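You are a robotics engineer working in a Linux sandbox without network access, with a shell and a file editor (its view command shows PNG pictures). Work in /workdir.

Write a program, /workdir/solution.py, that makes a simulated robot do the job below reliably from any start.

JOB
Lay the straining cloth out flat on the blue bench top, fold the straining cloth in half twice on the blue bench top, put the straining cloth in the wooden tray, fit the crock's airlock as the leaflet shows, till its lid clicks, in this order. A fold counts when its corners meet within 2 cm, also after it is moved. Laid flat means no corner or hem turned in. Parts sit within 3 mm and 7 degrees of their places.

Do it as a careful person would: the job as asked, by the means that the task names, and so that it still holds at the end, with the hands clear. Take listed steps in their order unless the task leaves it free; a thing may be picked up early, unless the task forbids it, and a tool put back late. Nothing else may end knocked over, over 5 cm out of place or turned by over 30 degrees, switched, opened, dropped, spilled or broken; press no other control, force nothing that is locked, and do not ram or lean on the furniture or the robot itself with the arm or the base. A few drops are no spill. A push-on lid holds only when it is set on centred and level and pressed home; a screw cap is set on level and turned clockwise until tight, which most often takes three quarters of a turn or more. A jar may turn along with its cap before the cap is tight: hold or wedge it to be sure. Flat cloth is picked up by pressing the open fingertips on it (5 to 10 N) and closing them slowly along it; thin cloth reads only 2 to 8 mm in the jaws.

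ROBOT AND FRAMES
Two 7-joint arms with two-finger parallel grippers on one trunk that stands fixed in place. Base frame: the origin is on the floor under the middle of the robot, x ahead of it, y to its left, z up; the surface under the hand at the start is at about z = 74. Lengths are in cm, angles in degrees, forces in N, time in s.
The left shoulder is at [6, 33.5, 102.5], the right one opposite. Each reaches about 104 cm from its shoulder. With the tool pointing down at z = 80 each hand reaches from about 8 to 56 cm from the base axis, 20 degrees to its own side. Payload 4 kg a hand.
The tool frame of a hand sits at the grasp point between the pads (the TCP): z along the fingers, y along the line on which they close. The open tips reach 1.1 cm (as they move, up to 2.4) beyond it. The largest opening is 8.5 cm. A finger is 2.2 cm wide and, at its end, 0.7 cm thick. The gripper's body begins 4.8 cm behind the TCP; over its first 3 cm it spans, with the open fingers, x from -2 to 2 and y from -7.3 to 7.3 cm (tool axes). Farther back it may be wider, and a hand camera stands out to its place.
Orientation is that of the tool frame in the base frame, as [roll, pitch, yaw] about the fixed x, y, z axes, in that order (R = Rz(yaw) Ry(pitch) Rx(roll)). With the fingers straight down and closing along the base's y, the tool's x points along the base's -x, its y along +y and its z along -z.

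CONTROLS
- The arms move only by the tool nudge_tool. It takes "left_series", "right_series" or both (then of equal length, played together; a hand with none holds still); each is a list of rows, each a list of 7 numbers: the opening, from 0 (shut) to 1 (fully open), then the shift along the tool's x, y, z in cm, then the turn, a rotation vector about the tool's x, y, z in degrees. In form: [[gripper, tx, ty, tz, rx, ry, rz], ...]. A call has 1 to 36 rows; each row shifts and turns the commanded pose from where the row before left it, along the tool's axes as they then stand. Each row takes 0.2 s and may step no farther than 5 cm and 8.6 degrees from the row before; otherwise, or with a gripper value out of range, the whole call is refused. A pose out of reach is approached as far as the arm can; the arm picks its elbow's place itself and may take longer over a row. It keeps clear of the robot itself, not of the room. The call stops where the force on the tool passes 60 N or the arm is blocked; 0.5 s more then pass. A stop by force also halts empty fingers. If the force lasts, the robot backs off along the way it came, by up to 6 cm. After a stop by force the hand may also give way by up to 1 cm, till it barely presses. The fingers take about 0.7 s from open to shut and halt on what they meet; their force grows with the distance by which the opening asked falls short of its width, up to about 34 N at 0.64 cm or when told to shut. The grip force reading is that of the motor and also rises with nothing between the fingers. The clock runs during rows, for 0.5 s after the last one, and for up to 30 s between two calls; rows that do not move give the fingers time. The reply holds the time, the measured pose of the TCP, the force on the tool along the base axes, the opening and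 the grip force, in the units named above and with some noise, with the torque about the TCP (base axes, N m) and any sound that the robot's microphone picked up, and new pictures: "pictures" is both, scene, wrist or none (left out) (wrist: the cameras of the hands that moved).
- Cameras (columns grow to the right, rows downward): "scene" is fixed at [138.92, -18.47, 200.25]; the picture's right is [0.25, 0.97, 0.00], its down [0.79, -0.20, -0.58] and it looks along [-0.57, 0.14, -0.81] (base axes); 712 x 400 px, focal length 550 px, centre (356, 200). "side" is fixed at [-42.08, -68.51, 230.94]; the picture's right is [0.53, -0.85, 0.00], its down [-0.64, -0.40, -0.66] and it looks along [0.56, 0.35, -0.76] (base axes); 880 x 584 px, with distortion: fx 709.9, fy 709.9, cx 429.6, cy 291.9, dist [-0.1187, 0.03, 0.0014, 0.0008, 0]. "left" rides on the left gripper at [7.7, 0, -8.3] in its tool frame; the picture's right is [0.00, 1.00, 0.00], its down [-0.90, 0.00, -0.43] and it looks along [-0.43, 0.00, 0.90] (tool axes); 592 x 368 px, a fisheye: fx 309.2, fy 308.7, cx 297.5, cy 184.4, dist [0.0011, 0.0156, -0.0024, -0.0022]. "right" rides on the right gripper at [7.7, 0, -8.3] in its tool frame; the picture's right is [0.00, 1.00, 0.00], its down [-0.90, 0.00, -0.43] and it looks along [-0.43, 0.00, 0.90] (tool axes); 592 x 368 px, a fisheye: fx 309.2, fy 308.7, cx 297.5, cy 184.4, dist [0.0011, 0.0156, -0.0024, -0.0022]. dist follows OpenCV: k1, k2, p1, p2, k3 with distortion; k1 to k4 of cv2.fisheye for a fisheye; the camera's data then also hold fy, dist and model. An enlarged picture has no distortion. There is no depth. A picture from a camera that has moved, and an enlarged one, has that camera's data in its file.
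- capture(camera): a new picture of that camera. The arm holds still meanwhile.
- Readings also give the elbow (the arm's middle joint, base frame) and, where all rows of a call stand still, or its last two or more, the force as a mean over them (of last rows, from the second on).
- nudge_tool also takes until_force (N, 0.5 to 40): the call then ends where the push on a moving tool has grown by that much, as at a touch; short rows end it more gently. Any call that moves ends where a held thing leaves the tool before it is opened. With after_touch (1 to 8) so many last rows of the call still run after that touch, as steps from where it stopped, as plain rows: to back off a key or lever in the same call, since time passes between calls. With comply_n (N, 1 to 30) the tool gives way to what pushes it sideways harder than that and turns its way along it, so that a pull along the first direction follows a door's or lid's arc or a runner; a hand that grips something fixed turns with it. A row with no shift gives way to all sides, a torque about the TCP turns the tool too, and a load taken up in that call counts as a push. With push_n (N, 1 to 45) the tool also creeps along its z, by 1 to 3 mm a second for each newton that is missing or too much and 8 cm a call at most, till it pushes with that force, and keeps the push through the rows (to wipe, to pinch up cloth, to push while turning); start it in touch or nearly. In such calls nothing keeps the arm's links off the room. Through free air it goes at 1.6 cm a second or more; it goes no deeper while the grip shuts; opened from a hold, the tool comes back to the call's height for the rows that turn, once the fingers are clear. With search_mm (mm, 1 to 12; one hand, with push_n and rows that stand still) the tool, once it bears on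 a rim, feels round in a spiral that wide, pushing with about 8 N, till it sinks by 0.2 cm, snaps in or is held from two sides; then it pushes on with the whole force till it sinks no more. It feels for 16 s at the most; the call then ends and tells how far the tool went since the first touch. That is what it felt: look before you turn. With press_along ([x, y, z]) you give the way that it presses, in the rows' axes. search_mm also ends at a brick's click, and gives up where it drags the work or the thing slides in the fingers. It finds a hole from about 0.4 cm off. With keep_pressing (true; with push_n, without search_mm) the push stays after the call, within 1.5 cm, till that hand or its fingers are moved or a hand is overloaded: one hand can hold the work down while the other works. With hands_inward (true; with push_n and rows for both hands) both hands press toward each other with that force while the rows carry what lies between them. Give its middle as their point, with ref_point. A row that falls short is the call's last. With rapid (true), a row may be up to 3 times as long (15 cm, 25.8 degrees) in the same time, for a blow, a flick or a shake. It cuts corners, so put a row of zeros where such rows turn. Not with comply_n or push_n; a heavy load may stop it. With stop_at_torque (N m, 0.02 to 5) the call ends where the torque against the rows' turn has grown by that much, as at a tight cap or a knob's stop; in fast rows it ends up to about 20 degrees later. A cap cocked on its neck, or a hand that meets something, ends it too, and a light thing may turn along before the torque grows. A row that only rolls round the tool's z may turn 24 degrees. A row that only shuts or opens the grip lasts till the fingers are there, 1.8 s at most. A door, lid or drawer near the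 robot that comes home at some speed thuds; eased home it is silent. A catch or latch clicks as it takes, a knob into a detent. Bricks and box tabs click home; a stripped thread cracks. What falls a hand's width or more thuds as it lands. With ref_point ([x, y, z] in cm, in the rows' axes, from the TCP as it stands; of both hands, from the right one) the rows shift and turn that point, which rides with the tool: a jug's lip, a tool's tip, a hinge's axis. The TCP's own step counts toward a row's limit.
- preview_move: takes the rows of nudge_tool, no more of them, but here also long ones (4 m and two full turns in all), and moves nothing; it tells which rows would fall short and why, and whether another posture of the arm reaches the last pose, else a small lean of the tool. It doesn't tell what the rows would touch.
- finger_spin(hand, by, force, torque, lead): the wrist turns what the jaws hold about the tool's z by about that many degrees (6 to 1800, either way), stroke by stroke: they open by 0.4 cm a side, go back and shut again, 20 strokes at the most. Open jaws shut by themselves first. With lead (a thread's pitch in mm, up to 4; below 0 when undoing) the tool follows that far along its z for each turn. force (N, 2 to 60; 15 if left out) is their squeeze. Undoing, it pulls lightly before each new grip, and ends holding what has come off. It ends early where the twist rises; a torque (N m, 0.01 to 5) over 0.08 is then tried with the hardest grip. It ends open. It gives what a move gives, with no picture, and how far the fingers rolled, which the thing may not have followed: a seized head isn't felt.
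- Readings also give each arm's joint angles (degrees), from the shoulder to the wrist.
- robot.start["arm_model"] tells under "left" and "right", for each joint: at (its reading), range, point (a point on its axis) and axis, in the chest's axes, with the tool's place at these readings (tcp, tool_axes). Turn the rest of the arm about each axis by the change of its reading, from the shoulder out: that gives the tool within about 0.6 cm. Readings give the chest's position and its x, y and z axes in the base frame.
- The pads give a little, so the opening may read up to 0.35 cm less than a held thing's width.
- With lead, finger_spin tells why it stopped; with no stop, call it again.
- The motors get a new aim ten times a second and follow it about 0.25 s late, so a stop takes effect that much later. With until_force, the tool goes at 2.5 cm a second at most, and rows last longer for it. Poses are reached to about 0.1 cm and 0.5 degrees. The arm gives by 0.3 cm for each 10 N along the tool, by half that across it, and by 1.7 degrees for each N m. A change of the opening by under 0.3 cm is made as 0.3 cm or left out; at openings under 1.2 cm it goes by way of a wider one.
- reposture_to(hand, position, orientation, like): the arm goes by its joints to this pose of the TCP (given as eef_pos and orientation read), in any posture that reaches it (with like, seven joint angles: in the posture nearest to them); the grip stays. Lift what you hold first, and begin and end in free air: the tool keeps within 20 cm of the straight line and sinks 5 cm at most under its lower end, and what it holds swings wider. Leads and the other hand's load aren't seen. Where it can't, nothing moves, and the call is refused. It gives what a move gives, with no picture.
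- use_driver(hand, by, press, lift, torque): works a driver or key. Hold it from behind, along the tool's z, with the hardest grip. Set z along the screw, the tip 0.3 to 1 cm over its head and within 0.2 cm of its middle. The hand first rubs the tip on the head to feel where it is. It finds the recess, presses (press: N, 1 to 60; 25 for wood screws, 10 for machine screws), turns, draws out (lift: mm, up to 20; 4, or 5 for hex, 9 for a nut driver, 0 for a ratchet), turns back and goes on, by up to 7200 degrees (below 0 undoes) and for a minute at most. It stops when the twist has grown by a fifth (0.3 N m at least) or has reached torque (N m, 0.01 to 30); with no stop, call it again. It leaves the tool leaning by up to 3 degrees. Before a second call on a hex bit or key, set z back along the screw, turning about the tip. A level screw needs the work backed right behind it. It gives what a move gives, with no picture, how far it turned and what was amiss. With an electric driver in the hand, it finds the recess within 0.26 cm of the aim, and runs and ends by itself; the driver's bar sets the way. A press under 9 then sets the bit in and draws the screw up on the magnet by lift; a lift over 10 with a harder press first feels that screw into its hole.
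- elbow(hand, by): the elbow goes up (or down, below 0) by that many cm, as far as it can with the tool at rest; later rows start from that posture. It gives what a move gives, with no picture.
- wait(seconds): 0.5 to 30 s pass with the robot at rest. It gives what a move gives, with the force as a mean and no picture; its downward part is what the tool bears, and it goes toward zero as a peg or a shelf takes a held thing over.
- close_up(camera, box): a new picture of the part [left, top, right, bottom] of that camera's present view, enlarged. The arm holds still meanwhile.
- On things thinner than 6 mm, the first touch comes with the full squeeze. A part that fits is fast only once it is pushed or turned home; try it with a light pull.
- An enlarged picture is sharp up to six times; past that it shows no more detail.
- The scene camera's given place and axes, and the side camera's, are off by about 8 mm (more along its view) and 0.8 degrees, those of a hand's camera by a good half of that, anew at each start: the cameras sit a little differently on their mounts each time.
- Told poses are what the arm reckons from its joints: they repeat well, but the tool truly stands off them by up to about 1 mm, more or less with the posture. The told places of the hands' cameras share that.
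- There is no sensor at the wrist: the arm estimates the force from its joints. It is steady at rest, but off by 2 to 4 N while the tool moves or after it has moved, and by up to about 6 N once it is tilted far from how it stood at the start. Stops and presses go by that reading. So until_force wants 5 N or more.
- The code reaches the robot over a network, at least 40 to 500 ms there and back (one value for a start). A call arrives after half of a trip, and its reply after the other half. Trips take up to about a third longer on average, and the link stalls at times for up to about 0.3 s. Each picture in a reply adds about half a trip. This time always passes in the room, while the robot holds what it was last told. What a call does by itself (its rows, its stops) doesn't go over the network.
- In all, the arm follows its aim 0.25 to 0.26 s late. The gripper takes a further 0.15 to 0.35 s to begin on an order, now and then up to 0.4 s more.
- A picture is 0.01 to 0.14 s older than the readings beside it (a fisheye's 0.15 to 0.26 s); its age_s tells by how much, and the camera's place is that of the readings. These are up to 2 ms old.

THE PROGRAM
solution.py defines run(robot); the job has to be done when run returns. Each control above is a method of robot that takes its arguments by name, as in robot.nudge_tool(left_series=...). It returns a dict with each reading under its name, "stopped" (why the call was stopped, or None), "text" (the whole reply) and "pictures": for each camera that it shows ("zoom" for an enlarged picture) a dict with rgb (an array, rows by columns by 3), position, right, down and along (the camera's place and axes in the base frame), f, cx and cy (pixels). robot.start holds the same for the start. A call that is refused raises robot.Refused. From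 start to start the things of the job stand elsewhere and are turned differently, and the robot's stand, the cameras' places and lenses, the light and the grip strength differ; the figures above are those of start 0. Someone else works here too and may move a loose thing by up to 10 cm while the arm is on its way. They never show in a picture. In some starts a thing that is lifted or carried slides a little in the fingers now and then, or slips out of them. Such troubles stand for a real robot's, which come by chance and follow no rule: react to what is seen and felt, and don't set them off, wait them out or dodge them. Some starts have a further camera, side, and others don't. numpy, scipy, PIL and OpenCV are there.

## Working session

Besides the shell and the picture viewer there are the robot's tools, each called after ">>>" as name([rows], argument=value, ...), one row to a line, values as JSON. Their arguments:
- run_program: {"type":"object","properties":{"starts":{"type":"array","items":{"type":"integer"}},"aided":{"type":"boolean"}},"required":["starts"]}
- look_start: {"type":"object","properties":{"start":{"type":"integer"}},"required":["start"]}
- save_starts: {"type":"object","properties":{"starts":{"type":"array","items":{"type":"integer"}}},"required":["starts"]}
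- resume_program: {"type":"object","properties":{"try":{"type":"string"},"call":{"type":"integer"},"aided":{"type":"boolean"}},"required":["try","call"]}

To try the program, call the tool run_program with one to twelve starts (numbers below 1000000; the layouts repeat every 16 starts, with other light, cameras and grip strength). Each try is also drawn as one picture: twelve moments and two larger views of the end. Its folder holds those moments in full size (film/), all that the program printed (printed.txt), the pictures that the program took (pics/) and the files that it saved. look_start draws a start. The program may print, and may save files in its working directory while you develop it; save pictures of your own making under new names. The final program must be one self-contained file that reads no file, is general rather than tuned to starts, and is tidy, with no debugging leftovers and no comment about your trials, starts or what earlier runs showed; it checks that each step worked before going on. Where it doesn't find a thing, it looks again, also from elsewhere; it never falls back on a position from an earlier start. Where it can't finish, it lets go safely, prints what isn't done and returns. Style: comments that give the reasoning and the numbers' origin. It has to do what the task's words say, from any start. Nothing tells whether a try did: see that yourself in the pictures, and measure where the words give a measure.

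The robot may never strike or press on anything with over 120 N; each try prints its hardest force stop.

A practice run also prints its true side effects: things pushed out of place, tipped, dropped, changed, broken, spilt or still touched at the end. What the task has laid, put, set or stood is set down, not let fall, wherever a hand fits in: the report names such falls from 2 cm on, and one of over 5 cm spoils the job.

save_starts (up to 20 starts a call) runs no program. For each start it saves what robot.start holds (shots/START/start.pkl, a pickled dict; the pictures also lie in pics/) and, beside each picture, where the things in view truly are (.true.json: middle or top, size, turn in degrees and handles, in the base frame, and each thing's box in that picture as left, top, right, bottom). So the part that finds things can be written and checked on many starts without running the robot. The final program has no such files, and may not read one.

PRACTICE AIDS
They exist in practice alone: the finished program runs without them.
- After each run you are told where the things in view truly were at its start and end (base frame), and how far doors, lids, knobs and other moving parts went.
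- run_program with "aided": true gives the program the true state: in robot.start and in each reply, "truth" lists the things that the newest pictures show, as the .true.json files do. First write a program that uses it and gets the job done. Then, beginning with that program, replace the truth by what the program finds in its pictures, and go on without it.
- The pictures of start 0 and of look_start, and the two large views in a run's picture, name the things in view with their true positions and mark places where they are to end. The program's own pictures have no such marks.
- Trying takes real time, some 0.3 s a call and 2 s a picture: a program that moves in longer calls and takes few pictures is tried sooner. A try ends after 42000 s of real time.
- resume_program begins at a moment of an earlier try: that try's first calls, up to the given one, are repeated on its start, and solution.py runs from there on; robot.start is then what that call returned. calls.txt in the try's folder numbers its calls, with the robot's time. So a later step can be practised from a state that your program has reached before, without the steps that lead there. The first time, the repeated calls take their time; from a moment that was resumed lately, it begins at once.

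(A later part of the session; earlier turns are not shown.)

```bash
cd /workdir && cat src/b_arms.py src/a_geom.py
```

```text
# -------------------------------------------------------------------------------------------------- motion

class Arms:
    """Turns waypoints in the base frame into the rows of nudge_tool, and keeps track of what was commanded."""

    # Above the crock and out of the other hand's way.
    REST = {hand: Way(np.array([49.0, 31 * SIDE[hand], 102]), downward(), OPEN) for hand in HANDS}

    def __init__(self, robot):
        self.robot, self.last = robot, robot.start
        self.opening = {hand: min(OPEN, self.gap(hand)) for hand in HANDS}
        self.p, self.R, self.turn = {}, {}, {}
        for hand in HANDS:
            self.aim_from(hand, *self.pose(hand)[:2], roll=self.joints(hand)[6])

    def pose(self, hand):
        R = Rot.from_euler('xyz', self.last[hand + '_orientation'], degrees=True).as_matrix()
        return Way(np.array(self.last[hand + '_eef_pos'], float), R, self.gap(hand))

    def joints(self, hand):
        return np.array(self.last[hand + '_joint angles'], float)

    def gap(self, hand):
        return self.last[hand + '_finger_gap']

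    def tip(self, hand):
        return self.p[hand] + TIP * self.R[hand][:, 2]

    def aim_from(self, hand, p, R, roll=None):
        """Take p and R as the commanded pose, with the roll that is nearest to the one so far."""
        turn = swing_and_roll(hand, R)
        roll = self.turn[hand][3] if roll is None else roll
        turn[3] = roll + wrap(turn[3] - roll)
        self.p[hand], self.R[hand], self.turn[hand] = p, R, turn

    def shifted(self, hand, by, gap=None, rows=1):
        return Way(self.p[hand] + by, None, gap, rows)

    def raised(self, hand, z):
        rise = z - self.p[hand][2]
        return Way(eased(hand, Way(self.p[hand] + rise * UP, self.R[hand])).p) if rise > 0 else None

    def rows_to(self, ways, step):
        """Rows that take each hand straight to its waypoint, all hands arriving together."""
        ends, count = {}, 1
        for hand, way in ways.items():
            p = self.p[hand] if way.p is None else way.p
            turn = self.turn[hand] if way.R is None else swing_and_roll(hand, way.R)
            tenths = [from_swing_and_roll(hand, each) for each in np.linspace(self.turn[hand], turn, 11)]
            angle = 10 * max(map(angle_between, tenths, tenths[1:]))        # a row may turn 8.6 degrees
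            count = max(count, way.rows, math.ceil(distance(p, self.p[hand]) / step), math.ceil(angle / 8.3))
            ends[hand] = (p, turn)
        rows = {hand: [] for hand in ways}
        for hand, (p, turn) in ends.items():
            if ways[hand].gap is not None:
                self.opening[hand] = float(np.clip(ways[hand].gap, 0, OPEN))
            for each in np.linspace(self.turn[hand], turn, count + 1)[1:]:
                R = from_swing_and_roll(hand, each)
                rotation = Rot.from_matrix(self.R[hand].T @ R).as_rotvec(degrees=True)
                row = np.r_[self.opening[hand] / OPEN, self.R[hand].T @ (p - self.p[hand]) / count, rotation]
                rows[hand].append(row.tolist())
                self.R[hand] = R
            self.p[hand], self.turn[hand] = p, turn
        return rows

    def play(self, plan, step=4.8, **options):
        """Play a list of waypoints for each hand. Returns why the move ended early, if it did."""
        rows = {hand: [] for hand in plan}
        for ways in zip(*plan.values()):
            if any(ways):
                for hand, more in self.rows_to({hand: way or Way() for hand, way in zip(plan, ways)}, step).items():
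                    rows[hand] += more
        count = len(next(iter(rows.values())))
        if not count:
            return None
        size = math.ceil(count / math.ceil(count / 36))
        for first in range(0, count, size):
            series = {hand + '_series': rows[hand][first:first + size] for hand in plan}
            self.last = self.robot.nudge_tool(**series, **options)
            stopped = self.last['stopped'] or ('out of reach' if 'out of reach' in self.last['text'] else None)
            if stopped:
                break
        if stopped or 'push_n' in options:
            for hand in plan:
                p, R = self.pose(hand)[:2]
                # Along the tool the arm gives 0.3 cm for 10 N, and the pads a little more.
                give = 0.04 * (R[:, 2] @ self.last[hand + '_contact_force']) if 'push_n' in options else 0.0
                steady = angle_between(R, self.R[hand]) < 3
                self.aim_from(hand, p - give * R[:, 2], self.R[hand] if steady else R,
                              roll=None if steady else self.joints(hand)[6] - 40)
        return stopped

    def go(self, plan, step=4.8, within=0.6):
        """A move through free air, checked against the readings and corrected."""
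        stopped = self.play(plan, step)
        aims = {hand: Way(self.p[hand], self.R[hand]) for hand in plan}
        for attempt in range(4):
            if stopped:
                raise Trouble('a move was stopped: ' + stopped[:80])
            errors = {hand: max(distance(self.pose(hand).p, aim.p),
                                angle_between(self.pose(hand).R, aim.R) * within / 1.5)
                      for hand, aim in aims.items()}
            off = [hand for hand in plan if errors[hand] > within]
            if not off:
                return
            if attempt == 3 or attempt and max(errors.values()) > 3:
                break
            if attempt:                                 # the first time, the arm may just be late
                for hand in off:
                    self.aim_from(hand, *self.pose(hand)[:2])
            stopped = self.play({hand: [aims[hand]] for hand in off}, min(step, 3))
        for hand in off:
            self.aim_from(hand, *self.pose(hand)[:2])
        if max(errors.values()) > 1.5:
            raise Trouble('the %s hand did not get where it should' % off[0])

    def lift_elbow(self, hand, beyond):
        """Elbows drift down and out, toward the wall, as the hands turn. The third joint tells how far."""
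        if abs(self.joints(hand)[2]) > beyond:
            try:
                self.last = self.robot.elbow(hand=hand, by=30)
            except self.robot.Refused:
                pass

    def flipped(self, hand):
        """Whether shoulder or wrist have gone over into a posture with less room."""
        q = self.joints(hand)
        return q[1] < 0 or q[5] < 0 or abs(q[2]) > 70

    def rest(self, hands=HANDS):
        """Up and back to the resting place, with the elbow up and the wrist bent down."""
        def way_home(hand):                             # a flipped arm would swing its elbow out on the way
            return [self.raised(hand, 98), None if self.flipped(hand) else self.REST[hand]]

        if self.play({hand: way_home(hand) for hand in hands}):
            for hand in hands:
                self.play({hand: way_home(hand)})
        for hand in hands:
            rest = self.REST[hand]
            if self.flipped(hand) or distance(self.pose(hand).p, rest.p) > 3:
                orientation = Rot.from_matrix(rest.R).as_euler('xyz', degrees=True).tolist()
                self.last = self.robot.reposture_to(hand=hand, position=rest.p.tolist(), orientation=orientation,
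                                                    like=[0, 20, 0, 85, 0, 75, 0])
                self.aim_from(hand, *self.pose(hand)[:2], roll=0)
            self.lift_elbow(hand, 35)

    def squeeze(self, hands):
        """On thin cloth the fingers often halt with a weak grip; easing them and shutting again gives the full one."""
        for _ in range(3):
            weak = [hand for hand in hands if self.last[hand + '_gripper_force'] < 18]
            if weak:
                self.play({hand: [Way(gap=max(0.33, self.gap(hand) + 0.08), rows=3), Way(gap=0, rows=3)]
                           for hand in weak})


"""Lay the straining cloth flat, fold it twice, put it in the tray, then fit the crock's airlock.

Everything is found with the two hand cameras. Lengths are in cm, angles in degrees, forces in N, all in the
base frame. "Near" and "far" are as the robot sees them.
"""
import math
from collections import namedtuple

import cv2
import numpy as np
from scipy import ndimage as ndi
from scipy.cluster.hierarchy import fcluster, linkage
from scipy.optimize import least_squares, minimize
from scipy.spatial.transform import Rotation as Rot

HANDS = ('left', 'right')
SIDE = {'left': 1, 'right': -1}
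AHEAD, LEFT, UP = np.eye(3)

# From the robot's description.
TOP = 74.0                              # the bench top
OPEN = 8.5                              # largest opening
TIP = 2.4                               # shut fingertips beyond the tool point
FINGER_HALF, FINGER_THICK = 1.1, 0.7
CAMERA = np.array([7.7, 0, -8.3])       # hand camera in the tool frame
CAMERA_TILT = 25.5                      # its axis against the fingers
# From the arm model: the wrist lies 31 cm behind the tool point, and the elbow's range keeps it between 24 and
# 73.5 cm from the shoulder. A few cm are kept in hand at either end.
WRIST, NEAREST, FARTHEST = 31.0, 29.0, 69.0
UPPER_ARM, FOREARM = 42.0, 31.4


class Trouble(Exception):
    """A step did not do what it should."""


# ------------------------------------------------------------------------------------------------ geometry

def unit(v):
    v = np.asarray(v, float)
    return v / (np.linalg.norm(v) + 1e-9)


def distance(a, b):
    return np.linalg.norm(np.asarray(a) - np.asarray(b), axis=-1)


def heading(angle):
    return np.array([math.cos(math.radians(angle)), math.sin(math.radians(angle))])


def angle_of(v):
    return math.degrees(math.atan2(v[1], v[0]))


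def wrap(angle, period=360):
    return (angle + period / 2) % period - period / 2


def across(v):
    """v turned a quarter to the left."""
    return np.array([-v[1], v[0]])


def turned(axis, angle):
    return Rot.from_rotvec(unit(axis) * angle, degrees=True).as_matrix()


def spun(points, angle):
    return np.asarray(points) @ turned(UP, angle)[:2, :2].T


def angle_between(R0, R1):
    return math.degrees(Rot.from_matrix(R0.T @ R1).magnitude())


def grid(reach, step):
    """Offsets that fill a square."""
    line = np.arange(-reach, reach + step / 2, step)
    return np.stack(np.meshgrid(line, line), -1).reshape(-1, 2)


# ---------------------------------------------------------------------------------------------- hand poses

# A waypoint: tool point, tool axes, opening and least number of rows. None keeps what there is.
Way = namedtuple('Way', 'p R gap rows', defaults=(None, None, None, 1))


def shoulder(hand):
    return np.array([6, 33.5 * SIDE[hand], 102.5])


def downward(azimuth=0.0, lean=0.0):
    """Fingers down, the camera toward the azimuth, and the fingers leaning that way too."""
    return turned(UP, azimuth) @ turned(LEFT, -lean) @ np.diag([1.0, -1, -1])


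def sideways(hand, dip, roll=0.0, toe=0.0):
    """Fingers toward the other hand, dip below level and toe toward the far side.

    At roll 0 the pads face up and down and the camera is on the far side; rolling to -180 takes it round
    underneath, the way that the edge of a cloth turns as it is folded away from the robot.
    """
    s = SIDE[hand]
    return turned(UP, s * toe) @ turned(AHEAD, s * (dip - 90)) @ downward(-s * roll)


def swing_and_roll(hand, R):
    """R as a swing of the fingers from straight down and a roll about them, which follows the last joint."""
    axis = np.cross(-UP, R[:, 2])
    swing = unit(axis) * math.degrees(math.atan2(np.linalg.norm(axis), -R[2, 2]))
    azimuth = angle_of(Rot.from_rotvec(-swing, degrees=True).apply(R[:, 0]))
    return np.r_[swing, wrap(-SIDE[hand] * azimuth + 22) - 22]


def from_swing_and_roll(hand, turn):
    return Rot.from_rotvec(turn[:3], degrees=True).as_matrix() @ downward(-SIDE[hand] * turn[3])


def tip_length(gap):
    """The fingers move on a linkage: 2.4 cm beyond the tool point when shut, 1.1 when open."""
    return np.interp(gap, [0, 2.6, 4.24, 6.45, OPEN], [TIP, 2.38, 2.22, 1.79, 1.09])


def tip_at(tip, R, gap=None, rows=1):
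    """The waypoint at which the fingers, when shut, end at tip."""
    return Way(np.asarray(tip, float) - TIP * R[:, 2], R, gap, rows)


def above(xy, height, R, gap=0.0):
    """The waypoint with the middle of the fingertips over xy and their lowest edge so high over the bench."""
    lowest = FINGER_HALF * abs(R[2, 0]) + (gap / 2 + FINGER_THICK) * abs(R[2, 1])
    return Way(np.r_[xy, TOP + height + lowest] - tip_length(gap) * R[:, 2], R, gap)


def touching(xy, height, R, gap=0.0):
    """As above, but with that end of leaning fingertips over xy which touches first."""
    return above(xy + R[:2, 0] * FINGER_HALF * np.clip(R[2, 0] / 0.1, -1, 1), height, R, gap)


def arm_at(hand, way):
    """From the shoulder to the wrist, and how far the upper arm leans from upright with the elbow at its highest."""
    reach = way.p - WRIST * way.R[:, 2] - shoulder(hand)
    span = np.linalg.norm(reach)
    return reach, math.acos(reach[2] / span) - math.acos(min(1, (UPPER_ARM ** 2 + span ** 2 - FOREARM ** 2)
                                                             / (2 * UPPER_ARM * span)))


def strain(hand, way):
    """By about how many cm the arm would have to stretch or fold too far, or bring the wrist in too near.

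    The upper arm has to lean forward by 8 degrees: where it stands upright, the shoulder's joints line up and swing.
    """
    reach, lean = arm_at(hand, way)
    span = np.linalg.norm(reach)
    return max(0.0, span - FARTHEST, NEAREST - span, (math.radians(8) - lean) * UPPER_ARM)


def wrist_at(hand, way):
    """How far the wrist is bent and rolled. Its limits are 117 and 175 degrees."""
    reach, lean = arm_at(hand, way)
    x, y, z = unit(reach - UPPER_ARM * (unit(reach * (1, 1, 0)) * math.sin(lean) + UP * math.cos(lean))) @ way.R
    return math.degrees(math.acos(z)), abs(angle_of((x, y)))


def cramp(hand, way):
    """By how many degrees the wrist comes too near to its limits, or to being straight, where it flips."""
    bend, roll = wrist_at(hand, way)
    return max(0, bend - 100, 18 - bend) + max(0, roll - 140) * min(1, bend / 40)


def dipped(hand, pose, dip):
    """pose(dip), or with the fingers as much steeper as the wrist needs."""
    return min((pose(dip + more) for more in range(0, 31, 3)), key=lambda way: max(110, wrist_at(hand, way)[0]))


def eased(hand, way):
    """The waypoint, moved level toward the shoulder or away from it as far as the arm needs."""
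    inward = unit((shoulder(hand) - way.p + WRIST * way.R[:, 2]) * (1, 1, 0))
    return min((way._replace(p=way.p + inward * k) for k in sorted(range(-10, 25), key=abs)),
               key=lambda each: strain(hand, each))


def within_reach(hand, tip, R, toward=None):
    """R, with the fingers leaned away from the shoulder, or in a given direction, as little as reaches tip."""
    axis = np.cross(np.asarray(tip) - shoulder(hand) if toward is None else toward, UP)
    for lean in range(0, 57, 2):
        leaned = turned(axis, lean) @ R
        if distance(tip - (TIP + WRIST) * leaned[:, 2], shoulder(hand)) < FARTHEST:
            break
    return leaned


def hand_balls(way):
    """Centres and radii of balls that cover fingers, linkage, body, wrist and cameras."""
    gap = way.gap or 0.0
    tip = tip_length(gap)
    finger = [(gap / 2 + 0.3, tip - 0.8, 1.1), (gap / 2 + 0.6, tip - 2.5, 1.3), (gap / 2 + 1.3, tip - 4.5, 1.7),
              (3.6 + gap * 0.2, -5.0, 2.0), (3.6 + gap * 0.2, -7.0, 2.1)]
    balls = np.array([(0, s * y, z, r) for s in (1, -1) for y, z, r in finger]
                     + [(0, 0, -9, 4.0), (0, 0, -13, 4.5), (0, 0, -18, 4.7), (0, 0, -24, 4.7), (0, 0, -30, 5.0),
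                        (8.2, 0, -9.0, 2.6), (5.5, 2.5, -15.5, 2.6), (5.5, -2.5, -15.5, 2.6)])
    return way.p + balls[:, :3] @ way.R.T, balls[:, 3]


def clearance(way, posts):
    """Least gap between a hand and upright cylinders (x, y, radius, top)."""
    centres, radii = hand_balls(way)
    least = 99.0
    for x, y, radius, top in posts:
        beside, over = distance(centres[:, :2], (x, y)) - radius, centres[:, 2] - top
        gaps = np.where((beside > 0) & (over > 0), np.hypot(beside, over), np.maximum(beside, over))
        least = min(least, (gaps - radii).min())
    return least


def hands_apart(one, other):
    (a, ra), (b, rb) = hand_balls(one), hand_balls(other)
    return (distance(a[:, None], b[None]) - ra[:, None] - rb[None]).min()
```

```bash
cd /workdir && cat src/i_airlock.py
```

```text
# ---------------------------------------------------------------------------------------------- the airlock

# In the leaflet's order. Sizes as measured in the pictures: edges are the circles that show (radius, depth under
# the top), and grip is how far under the top the fingertips go. A part's foot meets its seat at the height entry.
# From there it is lowered by sink, has found the hole if it goes by engaged, and then has its top at home.
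Part = namedtuple('Part', 'edges height grip seat entry sink engaged home push')
NECK = Part([(1.89, 0), (1.465, 0)], *[None] * 6, NECK_TOP, 0)
RING = Part([(2.8, 0), (2.1, 0), (2.8, 1.0)], 1.1, 1.0, NECK, NECK_TOP, 2.3, 1.6, 87.9, 0)
BUNG = Part([(1.8, 0), (0.51, 0.08), (1.8, 1.2)], 2.8, 1.25, NECK, NECK_TOP, 1.7, 0.6, 90.4, 15)
CUP = Part([(1.69, 0), (1.39, 0), (1.69, 4.2)], 6.4, 3.0, BUNG, 90.4, 2.3, 1.2, 94.6, 28)
FLOAT = Part([(0.945, 0), (0.945, 4.0)], 4.0, 1.2, CUP, 95.2, 2.9, 2.0, 95.6, 0)
LID = Part([(2.09, 0), (2.09, 2.2)], 2.2, 1.8, CUP, 94.6, 0.75, 0.2, 96.2, 40)
PARTS = {'ring': RING, 'bung': BUNG, 'cup': CUP, 'float': FLOAT, 'lid': LID}

WAISTS = {'bung': (1.2, 1.45), 'cup': (4.2, 0.55)}      # how far under the top they narrow, and to what radius
UNDERSIDES = {'bung': (1.3, 1.4, 1.5), 'float': (0.6, 0.68), 'lid': (1.65, 1.72, 1.8)}      # radii that show there

SURE = 0.55                             # support of circles that are really there is 0.6 to 0.95
AZIMUTHS = range(-105, 106, 15)         # what the last joint allows all over the bench

# A part in the left hand: the middle of its top and its axis in the tool frame, and the tool's axes for fitting it.
Hold = namedtuple('Hold', 'top axis R')


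def width_of(part):
    return 2 * part.edges[0][0]


def gripping(part, top, R):
    """The waypoint that has an upright part in the middle of the pads, 1.3 cm behind their tips."""
    way = above(top[:2] + 1.3 * R[:2, 2], top[2] - part.grip - TOP, R, width_of(part))
    return way._replace(gap=width_of(part) + 1.6)


def lying(plan, name):
    """The middle of a part on its side and the way from its foot to its top, by matching its shadow picture.

    Of the float and the lid, which end is which doesn't show.
    """
    part, own = PARTS[name], coloured_like(plan, name)
    if part is CUP:
        own &= ~coloured_like(plan, 'float')
    wide, narrow = WAISTS.get(name, (part.height, 0))
    size = 5 * plan.density
    offsets, best = np.stack(np.mgrid[-size:size + 1, -size:size + 1], -1) / plan.density, None
    for angle in range(0, 360, 4):
        along, aside = np.moveaxis(spun(offsets, -angle), -1, 0)
        radius = np.where(along > part.height / 2 - wide, width_of(part) / 2, narrow)
        shape = (abs(along) < part.height / 2) & (abs(aside) < radius)
        score = cv2.filter2D(own * np.float32(2) - 1, -1, np.float32(shape / shape.sum()),
                             borderType=cv2.BORDER_CONSTANT)
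        if best is None or score.max() > best[0]:
            best = (score.max(), plan.points.reshape(-1, 2)[score.argmax()], heading(angle))
    return (np.r_[best[1], plan.z], np.r_[best[2], 0]) if best[0] > 0.5 else None


def upside_down(picture, centre, name):
    """Whether the circle shows that only the part's underside has."""
    support = max((find_round(picture, centre, [(radius, 0)], 0.15).support for radius in UNDERSIDES.get(name, [])),
                  default=0)
    print('UNDER', name, support)  #DEV
    return support > SURE


class Airlock:
    """The left hand fits the parts one by one, looking at part and seat in the same picture pose."""

    def __init__(self, site):
        self.site, self.arms, self.eyes = site, site.arms, site.eyes
        self.fitted, self.taken_from, self.picture = [], None, None

    def go(self, ways, step=4.8, within=0.6):
        self.arms.go({'left': ways}, step, within)

    def play(self, ways, step=4.8, **options):
        return self.arms.play({'left': ways}, step, **options)

    def over(self, way, z):
        """The waypoint straight over this one, leaning away from the shoulder if arm or wrist need it."""
        tip = np.r_[(way.p + TIP * way.R[:, 2])[:2], z]
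        R, axis = within_reach('left', tip, way.R), np.cross(tip - shoulder('left'), UP)
        return min((tip_at(tip, turned(axis, lean) @ R, way.gap) for lean in (0, 10, 20, 30)),
                   key=lambda each: cramp('left', each) + 3 * strain('left', each))

    def locate(self, guess, edges, reach, rise=0.0, **how):
        """A round top near guess. Its height is taken as guessed, unless its size in the picture says otherwise."""
        self.picture = self.eyes.enlarged('left', guess, edges[0][0] + reach + 0.6 * (edges[-1][1] + rise) + 0.5)
        circle = find_round(self.picture, guess, edges, reach, **how)
        if rise:
            free = find_round(self.picture, guess, edges, reach, rise, **how)
            if abs(free.centre[2] - guess[2]) > 0.3 and free.support > circle.support + 0.05:
                circle = free
        note_round(guess, circle, free if rise else None)  #DEV
        return circle

    def awkwardness(self, way, name):
        """Rises where the arm is strained or the hand comes within 1.5 cm of a thing, the wall or the leaflet."""
        bench, things = self.site.bench, self.site.things
        posts = posts_of({other: xy for other, xy in things.items() if other != name})
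        posts += [(*self.site.tray.centre, 0.7 * TRAY_SIDE, TRAY_TOP), (*Arms.REST['right'].p[:2], 12, 140)]
        centres, radii = hand_balls(way)
        x, y, z = centres.T
        room = (np.minimum(bench.left - 0.8 - y, bench.edge + LEAFLET - x + (z - TOP) / 2) - radii).min()
        if way.p[2] < NECK_TOP:
            room = min(room, clearance(way, posts + [(*things['crock'], 2.1, LID.home)]))
        return 3 * strain('left', way) + 0.15 * cramp('left', way) + 2 * max(0, 1.5 - room)

    def fitting_axes(self, name, lean):
        """Cost and tool axes of the best way to come at the crock with the fingers leaning so."""
        part, options = PARTS[name], []
        top = np.r_[self.site.things['crock'], part.entry + part.height + 2]
        for azimuth in AZIMUTHS:
            way = gripping(part, top, downward(azimuth, lean))
            look = self.looking(part, Hold(way.R.T @ (top - way.p), None, way.R))
            options.append((self.awkwardness(way, name) + self.awkwardness(look, name) + 0.004 * abs(azimuth), way.R))
        return min(options, key=lambda option: option[0])

    def come_over(self, way):
        here = Way(self.arms.p['left'], self.arms.R['left'])
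        self.go([self.arms.raised('left', 84), self.over(here, 99) if here.p[2] < 101 else None, self.over(way, 99)])
        self.arms.lift_elbow('left', 40)
        self.go([way._replace(p=way.p + 9 * UP), Way()])

    def reach_standing(self, name):
        """Come over a part and look. Returns the grip's waypoint and the hold, if the part stands on one end."""
        part, options = PARTS[name], []
        top = np.r_[self.site.things[name], TOP + part.height]
        for lean in range(0, 41, 5):
            cost, fitting = self.fitting_axes(name, lean)
            for azimuth in AZIMUTHS:
                way = gripping(part, top, downward(azimuth, lean))
                options.append((cost + self.awkwardness(way, name) + 3 * strain('left', way._replace(p=way.p + 9 * UP))
                                + 0.03 * abs(lean - 10) + 0.003 * angle_between(way.R, fitting), way, fitting))
        _, way, fitting = min(options, key=lambda option: option[0])
        self.come_over(way)
        circle = self.locate(top, part.edges, 1.6)
        if circle.support < SURE + 0.05:                # the rounded end of a lying part gets up to 0.55
            return None
        way = gripping(part, circle.centre, way.R)
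        return way, Hold(way.R.T @ (circle.centre - way.p), way.R.T @ UP, fitting)

    def find_lying(self, name):
        middle = np.r_[self.site.things[name], TOP + width_of(PARTS[name]) / 2]
        self.eyes.aim({'left': self.eyes.viewpoint('left', np.r_[middle[:2] - (2, 0), 104])})
        found = lying(Plan(self.eyes.enlarged('left', middle, 8), middle, 8, middle[2]), name)
        if found is None:
            raise Trouble('the %s is not where it was seen' % name)
        return found

    def lying_cup_grip(self, middle, axis):
        """Fingers that lean toward a lying cup's stem can stand it up over the crock. Returns cost, grip and hold."""
        top, options = middle + axis * CUP.height / 2, []
        for lean in range(20, 51, 5):
            cost, fitting = self.fitting_axes('cup', 90 - lean)
            R = downward(angle_of(axis), -lean)
            way = Way(top - 1.8 * axis - 0.1 * UP - 1.6 * R[:, 2], R, width_of(CUP) + 1.6)
            cost += self.awkwardness(way, 'cup') + 0.02 * abs(lean - 40) + max(0, abs(angle_of(axis)) - 105)
            options.append((cost, way, Hold(R.T @ (top - way.p), R.T @ axis, fitting)))
        return min(options, key=lambda option: option[0])

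    def easy_place(self, name, lean, azimuths=AZIMUTHS):
        """The free spot, and the azimuth, at which the hand is most at ease with the fingers leaning so."""
        edge, right, left = self.site.bench
        posts = posts_of({other: xy for other, xy in self.site.things.items() if other != name})
        spots = [xy for xy in grid(15, 5) + (edge + 22, (left + right) / 2 + 15)
                 if min(distance(xy, post[:2]) - post[2] for post in posts) > 5.5]
        return min(((xy, azimuth) for xy in spots for azimuth in azimuths),
                   key=lambda place: 0.005 * abs(place[1]) + sum(
                       self.awkwardness(above(place[0], 0.3, downward(place[1], each), 5), name) for each in (0, lean)))

    def shift_part(self, name, middle, axis, R0, xy, R1):
        """Take a part across its body with the tool's axes R0, set it down at xy with R1. Returns middle and axis."""
        part, new_axis = PARTS[name], R1 @ R0.T @ axis
        new_middle = np.r_[xy, TOP + (part.height if abs(new_axis[2]) > 0.5 else width_of(part)) / 2]
        ends = ((middle, R0), (new_middle, R1))
        # The fingertips go as far past the middle as the bench lets them, before and after.
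        beyond = min(1, *((place[2] - TOP - 0.25 - FINGER_HALF * abs(R[2, 0])) / -R[2, 2] for place, R in ends))
        take, put = (Way(place + (beyond - tip_length(width_of(part))) * R[:, 2], R, width_of(part) + 1.6)
                     for place, R in ends)
        self.come_over(take)
        self.grip(name, take)
        self.come_over(put._replace(gap=None))
        self.go([Way(put.p + 0.7 * UP)], 2.5, 0.3)
        self.play([Way(put.p - 0.1 * UP)], 0.25, until_force=6)
        self.taken_from = None
        self.play([Way(gap=put.gap), Way(), self.arms.shifted('left', 4 * UP)], 1.5)
        self.site.things[name] = xy
        return new_middle, new_axis

    def put_right(self, name, middle, axis):
        """Take a fallen part from above to where there is room, and there turn it up by a quarter.

        The cup stands badly on its stem, so it is only laid ready for the fingers. Returns the new axis.
        """
        firsts = AZIMUTHS if axis[2] < -0.5 else [a for a in (angle_of(axis), angle_of(-axis)) if abs(a) <= 105]
        first, lean = min(((first, lean) for first in firsts for lean in (0, -15, 15, 30)), key=lambda how: (
            self.awkwardness(above(middle[:2], 0.3, downward(*how), 5), name) + 0.02 * abs(how[1])))
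        leans = (-40, 50) if heading(first) @ axis[:2] > 0 else (50, -40)       # toward the foot, in both cases
        if name == 'cup' and leans[0] > 0:
            xy, azimuth = self.easy_place(name, 0, (-105, 105))
        else:
            xy, azimuth = self.easy_place(name, leans[0])
        middle, axis = self.shift_part(name, middle, axis, downward(first, lean), xy, downward(azimuth, lean))
        if name != 'cup':
            if abs(axis[2]) < 0.5:                      # it may have rolled
                middle, seen = self.find_lying(name)
                axis = seen * np.sign(seen @ axis)
                azimuth += wrap(angle_of(axis) - azimuth, 180)
            xy, second = self.easy_place(name, leans[1])
            axis = self.shift_part(name, middle, axis, downward(azimuth, leans[0]), xy, downward(second, leans[1]))[1]
        self.arms.rest(['left'])
        return axis

    def reach(self, name, may_have_fallen):
        """Returns the grip's waypoint and the hold. A part that has fallen over is first put right."""
        laid = UP
        for _ in range(6 if name in self.site.things else 0):
            found = laid[2] > 0.5 and self.reach_standing(name)
            if found:
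                middle, axis = found[0].p + found[0].R @ found[1].top, -UP
                if not (may_have_fallen and upside_down(self.picture, middle, name)):
                    return found
                middle[2] -= PARTS[name].height / 2
            else:
                middle, axis = self.find_lying(name)
                if name == 'cup':
                    cost, way, hold = self.lying_cup_grip(middle, axis)
                    if cost < 4:
                        self.come_over(way)
                        return way, hold
                elif axis @ laid < -0.5:
                    axis = -axis
            laid, may_have_fallen = self.put_right(name, middle, axis), True
        raise Trouble('the %s is not to be had' % name)

    def holds(self, part):
        """The pads and the rubber give, so a grip reads up to 0.45 cm under the part's width."""
        return -0.6 < self.arms.gap('left') - width_of(part) < 0.3 and self.arms.opening['left'] < width_of(part)

    def grip(self, name, way):
        part = PARTS[name]
        self.go([way._replace(p=way.p + (part.grip + 1) * UP)], 2.5, 0.3)
        if not self.play([way], 0.5, until_force=12):
            self.play([Way(gap=width_of(part) + 0.5), Way(gap=width_of(part) - 0.8), Way(rows=2)])
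        if not self.holds(part):
            raise Trouble('the fingers missed the %s' % name)
        self.taken_from = way

    def pick(self, name, may_have_fallen):
        way, hold = self.reach(name, may_have_fallen)
        self.grip(name, way)
        shift = way.R.T @ (way.p - self.arms.pose('left').p)
        return hold._replace(top=(hold.top + shift) * (1, 0, 1))    # the jaws centre it

    def looking(self, part, hold):
        """The pose with the part 2.5 cm higher than its seat and so far back that it doesn't hide it."""
        camera, top = hold.R @ CAMERA, hold.R @ hold.top
        ahead = unit(np.cross(UP, hold.R[:, 1]))
        rim = top + ahead * width_of(part) / 2 - camera
        shadow = (rim * (1 + (part.height + 2.5) / -rim[2]) + camera - top) @ ahead
        back = max(5, shadow + 2.5)
        return Way(np.r_[self.site.things['crock'], part.entry + part.height + 2.5] - ahead * back - top, hold.R)

    def sight(self, name, hold):
        """Returns the hold as the camera sees it, and the middle of the seat."""
        part = PARTS[name]
        for _ in range(2):
            self.go([self.looking(part, hold), Way()], 3.5, 0.4)
            if not self.holds(part):
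                raise Trouble('the %s slipped out' % name)
            p, R = self.arms.pose('left')[:2]
            held = self.locate(p + R @ hold.top, part.edges, 0.8, 1.2, axis=R @ hold.axis, tilt=9 * (part is CUP),
                               squeezed=R[:, 1] * (part is BUNG))
            if held.support > SURE - 0.1:
                tilted = held.axis @ R @ hold.axis < math.cos(math.radians(1.5))    # less is the picture's noise
                hold = hold._replace(top=R.T @ (held.centre - p), axis=R.T @ held.axis if tilted else hold.axis)
            seat = self.locate(np.r_[self.site.things['crock'], part.seat.home], part.seat.edges, 1.5)
            if seat.support > SURE:
                self.site.things['crock'] = seat.centre[:2]
                return hold, seat.centre[:2]
            self.site.see_things(self.fitted + [name], None)
        raise Trouble('the seat of the %s is not to be seen' % name)

    def insert(self, name, hold):
        """Lower the part until it touches. If that is on the rim, look again and try a little to the side."""
        part, arms = PARTS[name], self.arms
        for aside in ((0, 0), (0, 0), (0.15, 0), (-0.15, 0), (0, 0.15), (0, -0.15)):
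            hold, seat = self.sight(name, hold)
            R = Rot.align_vectors([UP], [hold.R @ hold.axis])[0].as_matrix() @ hold.R
            foot = hold.top - part.height * hold.axis

            def foot_now():
                p, axes = arms.pose('left')[:2]
                return p + axes @ foot

            self.go([Way(np.r_[seat, part.entry + z] - R @ foot, R) for z in (2.5, 0.7)] + [Way()], 2, 0.3)
            error = np.r_[seat + aside, part.entry + 0.7] - foot_now()      # the arm's own, about 1 mm
            self.play([arms.shifted('left', error - UP * z) for z in (0, 0.7 + part.sink)], 0.25, until_force=6)
            print('sunk', name, np.round(part.entry - foot_now()[2], 2), np.round(error, 2))  #DEV
            if not self.holds(part):
                raise Trouble('the %s slipped out' % name)
            if part.entry - foot_now()[2] > part.engaged:
                return hold
            self.play([Way(np.r_[arms.p['left'][:2], self.looking(part, hold).p[2]])], 1.5)
        raise Trouble('the %s does not go in' % name)

    def push(self, force):
        """Push straight down and ease off. Returns whether something clicked."""
        self.play([Way(rows=10)], push_n=force, press_along=(-self.arms.R['left'][2]).tolist())
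        heard = any(sound in self.arms.last['text'] for sound in ('snap', 'click'))
        self.play([Way(self.arms.pose('left').p)])
        return heard

    def seat_home(self, name, hold):
        """Push the part home, let go and look. What still stands proud is pressed with the fingertips."""
        part, arms = PARTS[name], self.arms
        clicked = part.push and self.push(part.push)
        self.taken_from = None
        self.play([Way(gap=width_of(part) + 1.3), Way(), arms.shifted('left', 2 * UP - 2 * arms.R['left'][:, 2])], 1.5)
        for attempt in range(3):
            look = self.looking(part, hold)
            self.go([arms.raised('left', look.p[2]), look._replace(gap=width_of(part) + 2), Way()], 3)
            xy = self.site.things['crock']
            top = self.locate(np.r_[xy, part.home], [edge for edge in part.edges if edge[1] < 3], 0.8, 1.5)
            if top.support < SURE:
                raise Trouble('the %s is not on the crock' % name)
            if top.centre[2] < part.home + 0.3 and (clicked or attempt or part is not LID):
                return
            if part.push:
                R = within_reach('left', top.centre, downward(angle_of(np.cross(UP, hold.R[:, 1])), 10))
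                self.go([Way(gap=0)] + [touching(xy, top.centre[2] - TOP + z, R) for z in (5, 1.2)], 3, 0.3)
                clicked = self.push(40)
                self.play([arms.shifted('left', 4 * UP)])
        raise Trouble('the %s is not home' % name)

    def put_back(self, part):
        """Set a part that is still in the hand down where it was, and open."""
        arms, way = self.arms, self.taken_from
        if way and self.holds(part):
            self.play([arms.raised('left', 106), self.over(way, 102)._replace(gap=None), Way(way.p + 2 * UP, way.R)], 3)
            self.play([Way(way.p)], 0.5, until_force=8)
        self.taken_from = None
        self.play([Way(gap=width_of(part) + 1.6), Way(), arms.shifted('left', 5 * UP)], 2)

    def fit(self, name):
        part, arms = PARTS[name], self.arms
        for attempt in range(4):
            try:
                if arms.flipped('left'):
                    self.play([arms.raised('left', 108)])       # well over the airlock, as the hand may sink
                    arms.rest(['left'])
                if attempt or not self.fitted:
                    self.site.see_things(self.fitted)
                hold = self.pick(name, attempt > 0)
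                look, here = self.looking(part, hold), Way(arms.p['left'], arms.R['left'])
                self.go([arms.shifted('left', 3 * UP), self.over(here, look.p[2] - 1),
                         look._replace(p=look.p + 1.5 * UP)], 3.5)
                arms.lift_elbow('left', 40)
                self.seat_home(name, self.insert(name, hold))
                self.fitted.append(name)
                self.site.things.pop(name, None)
                return
            except Trouble as trouble:
                print('Fitting the airlock:', trouble)
                self.put_back(part)
        raise Trouble('the %s could not be fitted' % name)
```

```bash
cd /workdir && sed -n 236,410p runs/016_start18/log.txt | grep -v -E 'capture|close_up' | cut -c1-250 | sed 's/; the commanded pose.*//' | sed -n 18,95p
```

```text
  #189 t426.6 seat_home<fit | l p[69.5, 17.0, 94.0] F[0, -1, -1] g7.63/0 J[15, 45, 3, 60, -2, 65, 2]
ROUND guess [74.29 15.73 87.9 ] got [74.33 15.71 87.9 ] axis [0. 0. 1.] 0.76 ('free', array([74.33, 15.7 , 87.97]), 0.77) [('green neck ring', [74.4, 15.7, 87.3], [86.8, 87.9], 0)]
  #191 t430.1 come_over<reach_standing<reach | l p[60.6, 29.5, 101.3] F[-1, -1, -2] g5.25/0 J[10, 24, 9, 85, -3, 57, -1]
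  #192 t432.4 come_over<reach_standing<reach | l p[60.8, 29.5, 87.0] F[-1, 0, -1] g5.25/0 J[9, 33, 7, 98, -5, 34, 0]
ROUND guess [60.81 29.47 76.8 ] got [60.62 29.4  76.8 ] axis [0. 0. 1.] 0.85 None [('rubber bung', [60.6, 29.5, 75.4], [74.0, 76.8], 0)]
  #194 t434.3 grip<pick<pick | l p[60.5, 29.5, 80.2] F[-2, -2, 0] g5.25/0 J[8, 40, 5, 102, -6, 24, 1]
  #195 t436.1 grip<pick<pick | l p[60.5, 29.4, 78.0] F[-1, -1, 1] g5.25/0 J[7, 42, 5, 102, -6, 20, 1]
  #196 t438.7 grip<pick<pick | l p[60.5, 29.4, 78.1] F[0, 0, 0] g3.18/16 J[7, 42, 5, 102, -6, 20, 1]
  #197 t441.7 fit | l p[69.3, 15.8, 97.3] F[0, -1, -1] g3.18/17 J[21, 40, 8, 63, -2, 62, -15]
  #198 t442.9 sight<insert<fit | l p[69.3, 15.7, 95.8] F[0, 0, -1] g3.18/16 J[21, 41, 8, 65, -2, 60, -15]
ROUND guess [69.41 15.74 94.53] got [69.1  15.75 94.03] axis [-0.  0.  1.] 0.77 ('free', array([69.1 , 15.75, 94.03]), 0.77) [('rubber bung', [69.4, 15.8, 93.1], [91.7, 94.5], 0)]
ROUND guess [74.29 15.73 89.2 ] got [74.27 15.72 89.2 ] axis [0. 0. 1.] 0.84 None [('cider crock', [74.3, 15.8, 81.6], [74.0, 89.2], 0)]
  #201 t445.6 insert<fit | l p[74.6, 15.8, 94.5] F[0, -1, 0] g3.18/16 J[19, 49, 8, 51, -3, 65, -14]
  #202 t448.3 insert<fit | l p[74.4, 15.7, 93.3] F[0, 1, 0] g3.18/16 J[19, 50, 8, 53, -2, 63, -14] | stopped in row 10 (left hand): the force on the tool changed by as much as was asked
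sunk bung 0.5 [-0.14 -0.04 -0.03]
  #203 t449.5 insert<fit | l p[74.4, 15.7, 96.2] F[0, -1, -1] g3.18/16 J[19, 49, 8, 49, -2, 68, -14]
  #204 t450.9 sight<insert<fit | l p[69.4, 15.7, 96.2] F[0, 0, -1] g3.18/17 J[21, 41, 8, 64, -1, 60, -15]
ROUND guess [69.2  15.71 94.46] got [69.23 15.69 94.46] axis [-0.  0.  1.] 0.78 ('free', array([69.26, 15.69, 94.52]), 0.78) [('rubber bung', [69.5, 15.7, 93.6], [92.2, 95.0], 0)]
ROUND guess [74.27 15.72 89.2 ] got [74.29 15.71 89.2 ] axis [0. 0. 1.] 0.84 None [('cider crock', [74.3, 15.8, 81.6], [74.0, 89.2], 0)]
  #207 t453.6 insert<fit | l p[74.4, 15.7, 94.5] F[0, 1, -2] g3.18/16 J[19, 49, 8, 51, -2, 65, -14]
  #208 t456.1 insert<fit | l p[74.4, 15.8, 93.2] F[-1, -1, 0] g3.18/16 J[19, 50, 8, 53, -2, 63, -14] | stopped in row 9 (left hand): the force on the tool changed by as much as was asked
sunk bung 0.52 [-0.03  0.04 -0.01]
  #209 t457.5 insert<fit | l p[74.4, 15.8, 96.3] F[-1, -2, -1] g3.18/16 J[19, 48, 8, 49, -2, 68, -14]
  #210 t458.8 sight<insert<fit | l p[69.4, 15.7, 96.3] F[-1, -1, -1] g3.18/16 J[21, 41, 8, 64, -1, 60, -15]
ROUND guess [69.22 15.66 94.49] got [69.23 15.67 94.49] axis [-0.  0.  1.] 0.77 ('free', array([69.26, 15.67, 94.55]), 0.78) [('rubber bung', [69.5, 15.7, 93.6], [92.2, 95.0], 0)]
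ROUND guess [74.29 15.71 89.2 ] got [74.29 15.71 89.2 ] axis [0. 0. 1.] 0.84 None [('cider crock', [74.3, 15.8, 81.6], [74.0, 89.2], 0)]
  #213 t461.5 insert<fit | l p[74.5, 15.7, 94.5] F[0, -1, -1] g3.18/16 J[19, 49, 8, 51, -2, 65, -14]
  #214 t464.2 insert<fit | l p[74.5, 15.7, 93.2] F[-1, 0, 0] g3.18/16 J[19, 50, 7, 52, -2, 64, -14] | stopped in row 10 (left hand): the force on the tool changed by as much as was asked
sunk bung 0.54 [ 0.09  0.01 -0.01]
  #215 t465.6 insert<fit | l p[74.5, 15.7, 96.3] F[1, 0, -2] g3.18/16 J[19, 49, 8, 49, -2, 68, -14]
  #216 t466.9 sight<insert<fit | l p[69.4, 15.8, 96.3] F[-1, -2, -1] g3.18/16 J[21, 41, 8, 64, -1, 61, -15]
ROUND guess [69.29 15.75 94.51] got [69.23 15.73 94.51] axis [-0.  0.  1.] 0.77 ('free', array([69.3 , 15.73, 94.64]), 0.78) [('rubber bung', [69.6, 15.8, 93.6], [92.2, 95.1], 0)]
ROUND guess [74.29 15.71 89.2 ] got [74.29 15.71 89.2 ] axis [0. 0. 1.] 0.84 None [('cider crock', [74.3, 15.8, 81.6], [74.0, 89.2], 0)]
  #219 t469.7 insert<fit | l p[74.5, 15.7, 94.4] F[0, -1, 0] g3.18/16 J[19, 49, 7, 51, -2, 65, -14]
  #220 t472.3 insert<fit | l p[74.3, 15.7, 93.2] F[-1, -1, -1] g3.18/16 J[19, 49, 7, 53, -2, 63, -14] | stopped in row 9 (left hand): the force on the tool changed by as much as was asked
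sunk bung 0.6 [-0.19  0.    0.06]
  #221 t473.7 insert<fit | l p[74.3, 15.7, 96.3] F[-1, -1, -1] g3.18/16 J[19, 48, 7, 49, -2, 68, -14]
  #222 t475.1 sight<insert<fit | l p[69.5, 15.8, 96.3] F[0, -1, -1] g3.18/16 J[21, 41, 7, 64, -1, 61, -15]
ROUND guess [69.32 15.79 94.55] got [69.34 15.76 94.55] axis [-0.  0.  1.] 0.78 ('free', array([69.35, 15.76, 94.57]), 0.78) [('rubber bung', [69.6, 15.8, 93.6], [92.2, 95.0], 0)]
ROUND guess [74.29 15.71 89.2 ] got [74.29 15.7  89.2 ] axis [0. 0. 1.] 0.83 None [('cider crock', [74.3, 15.8, 81.6], [74.0, 89.2], 0)]
  #225 t477.8 insert<fit | l p[74.5, 15.8, 94.5] F[-1, -1, 0] g3.18/16 J[19, 49, 7, 51, -2, 65, -14]
  #226 t480.5 insert<fit | l p[74.4, 15.9, 93.3] F[0, -1, 2] g3.18/16 J[18, 50, 7, 53, -2, 63, -14] | stopped in row 9 (left hand): the force on the tool changed by as much as was asked
sunk bung 0.5 [-0.03  0.14 -0.05]
  #227 t481.6 insert<fit | l p[74.4, 15.9, 96.3] F[0, 0, -1] g3.18/16 J[18, 48, 7, 49, -2, 68, -14]
  #228 t483.0 sight<insert<fit | l p[69.4, 15.8, 96.2] F[-1, 0, 0] g3.18/16 J[21, 41, 7, 64, -1, 60, -16]
ROUND guess [69.26 15.7  94.4 ] got [69.26 15.74 94.4 ] axis [-0.  0.  1.] 0.77 ('free', array([69.27, 15.74, 94.43]), 0.77) [('rubber bung', [69.6, 15.8, 93.5], [92.1, 94.9], 0)]
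ROUND guess [74.29 15.7  89.2 ] got [74.28 15.7  89.2 ] axis [0. 0. 1.] 0.84 None [('cider crock', [74.3, 15.8, 81.6], [74.0, 89.2], 0)]
  #231 t485.8 insert<fit | l p[74.4, 15.7, 94.4] F[0, -1, -2] g3.18/16 J[18, 49, 7, 51, -2, 65, -14]
  #232 t488.5 insert<fit | l p[74.5, 15.5, 93.2] F[-1, -2, 1] g3.18/16 J[19, 50, 7, 52, -2, 64, -14] | stopped in row 9 (left hand): the force on the tool changed by as much as was asked
sunk bung 0.54 [ 0.01 -0.17  0.04]
  #233 t489.8 insert<fit | l p[74.4, 15.5, 96.3] F[0, -1, 0] g3.18/16 J[19, 49, 7, 49, -2, 68, -14]
Fitting the airlock: the bung does not go in
  #234 t494.4 put_back<fit | l p[60.3, 29.5, 80.0] F[-1, 0, 0] g3.18/16 J[7, 40, 4, 102, -4, 23, -1]
  #235 t496.0 put_back<fit | l p[60.4, 29.4, 78.0] F[-1, -1, 2] g3.18/16 J[7, 42, 4, 102, -4, 20, -1]
  #236 t498.4 put_back<fit | l p[60.4, 29.4, 83.0] F[-1, 0, 0] g5.21/0 J[7, 37, 4, 101, -3, 27, -1]
  #237 t501.1 see_things<fit | l p[51.9, 14.0, 111.2] F[-2, 0, 1] g8.50/0 J[32, 9, 3, 90, 14, 59, -35]
  #239 t503.6 see_things<fit | l p[57.9, 36.0, 111.1] F[-1, 0, 0] g8.50/0 J[5, 10, 12, 89, -6, 56, 8]
crock 0.46 lid 0.88 block 0.83 bung 0.47 cup 0.69 float 0.87   #241 t507.1 come_over<reach_standing<reach | l p[60.5, 29.6, 101.3] F[0, -1, 0] g5.21/0 J[12, 23, 12, 86, -5, 56, 1]
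  #242 t509.4 come_over<reach_standing<reach | l p[60.6, 29.4, 87.0] F[-1, -1, 0] g5.21/0 J[10, 33, 9, 99, -8, 33, 3]
ROUND guess [60.81 29.47 76.8 ] got [60.59 29.41 76.8 ] axis [0. 0. 1.] 0.85 None [('rubber bung', [60.6, 29.5, 75.4], [74.0, 76.8], 0)]
UNDER bung 0.31290475
  #244 t511.3 grip<pick<pick | l p[60.4, 29.4, 80.2] F[0, -1, 1] g5.21/0 J[9, 40, 7, 102, -9, 23, 4]
  #245 t513.1 grip<pick<pick | l p[60.4, 29.4, 78.0] F[-1, -2, 0] g5.21/0 J[9, 42, 6, 103, -10, 20, 4]
  #246 t515.2 grip<pick<pick | l p[60.4, 29.4, 78.1] F[-2, -2, 2] g3.15/16 J[9, 42, 7, 103, -9, 20, 4]
  #247 t519.0 fit | l p[69.2, 15.6, 97.2] F[0, -1, 0] g3.15/15 J[24, 40, 13, 64, -5, 62, -13]
  #248 t520.1 sight<insert<fit | l p[69.2, 15.6, 95.8] F[-1, 0, 0] g3.15/15 J[24, 41, 13, 65, -5, 60, -13]
ROUND guess [69.48 15.56 94.47] got [69.19 15.56 93.99] axis [-0.01  0.    1.  ] 0.78 ('free', array([69.19, 15.56, 93.99]), 0.78) [('rubber bung', [69.5, 15.6, 93.1], [91.6, 94.5], 0)]
ROUND guess [74.53 15.58 89.2 ] got [74.27 15.71 89.2 ] axis [0. 0. 1.] 0.85 None [('cider crock', [74.3, 15.8, 81.6], [74.0, 89.2], 0)]
  #251 t523.1 insert<fit | l p[74.3, 15.7, 94.4] F[0, 0, -1] g3.15/16 J[21, 49, 12, 52, -6, 65, -12]
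  #252 t525.7 insert<fit | l p[74.3, 15.7, 93.3] F[-2, 0, 0] g3.15/15 J[21, 49, 12, 54, -6, 63, -12] | stopped in row 9 (left hand): the force on the tool changed by as much as was asked
sunk bung 0.48 [ 0.04 -0.    0.04]
  #253 t527.6 insert<fit | l p[74.3, 15.6, 96.3] F[0, 0, -1] g3.15/15 J[20, 48, 12, 50, -6, 68, -12]
  #254 t529.1 sight<insert<fit | l p[69.4, 15.7, 96.2] F[0, -2, 0] g3.15/16 J[23, 41, 12, 65, -5, 60, -13]
ROUND guess [69.29 15.66 94.41] got [69.31 15.64 94.41] axis [-0. -0.  1.] 0.78 ('free', array([69.31, 15.64, 94.41]), 0.78) [('rubber bung', [69.6, 15.7, 93.5], [92.1, 94.9], 0)]
ROUND guess [74.27 15.71 89.2 ] got [74.28 15.7  89.2 ] axis [0. 0. 1.] 0.84 None [('cider crock', [74.3, 15.8, 81.6], [74.0, 89.2], 0)]
  #257 t531.9 insert<fit | l p[74.4, 15.7, 94.4] F[-1, -2, -1] g3.15/16 J[20, 49, 12, 52, -6, 65, -12]
  #258 t534.7 insert<fit | l p[74.4, 15.7, 93.3] F[0, 0, -1] g3.15/15 J[21, 49, 12, 54, -6, 63, -12] | stopped in row 10 (left hand): the force on the tool changed by as much as was asked
sunk bung 0.5 [-0.04  0.03  0.1 ]
```

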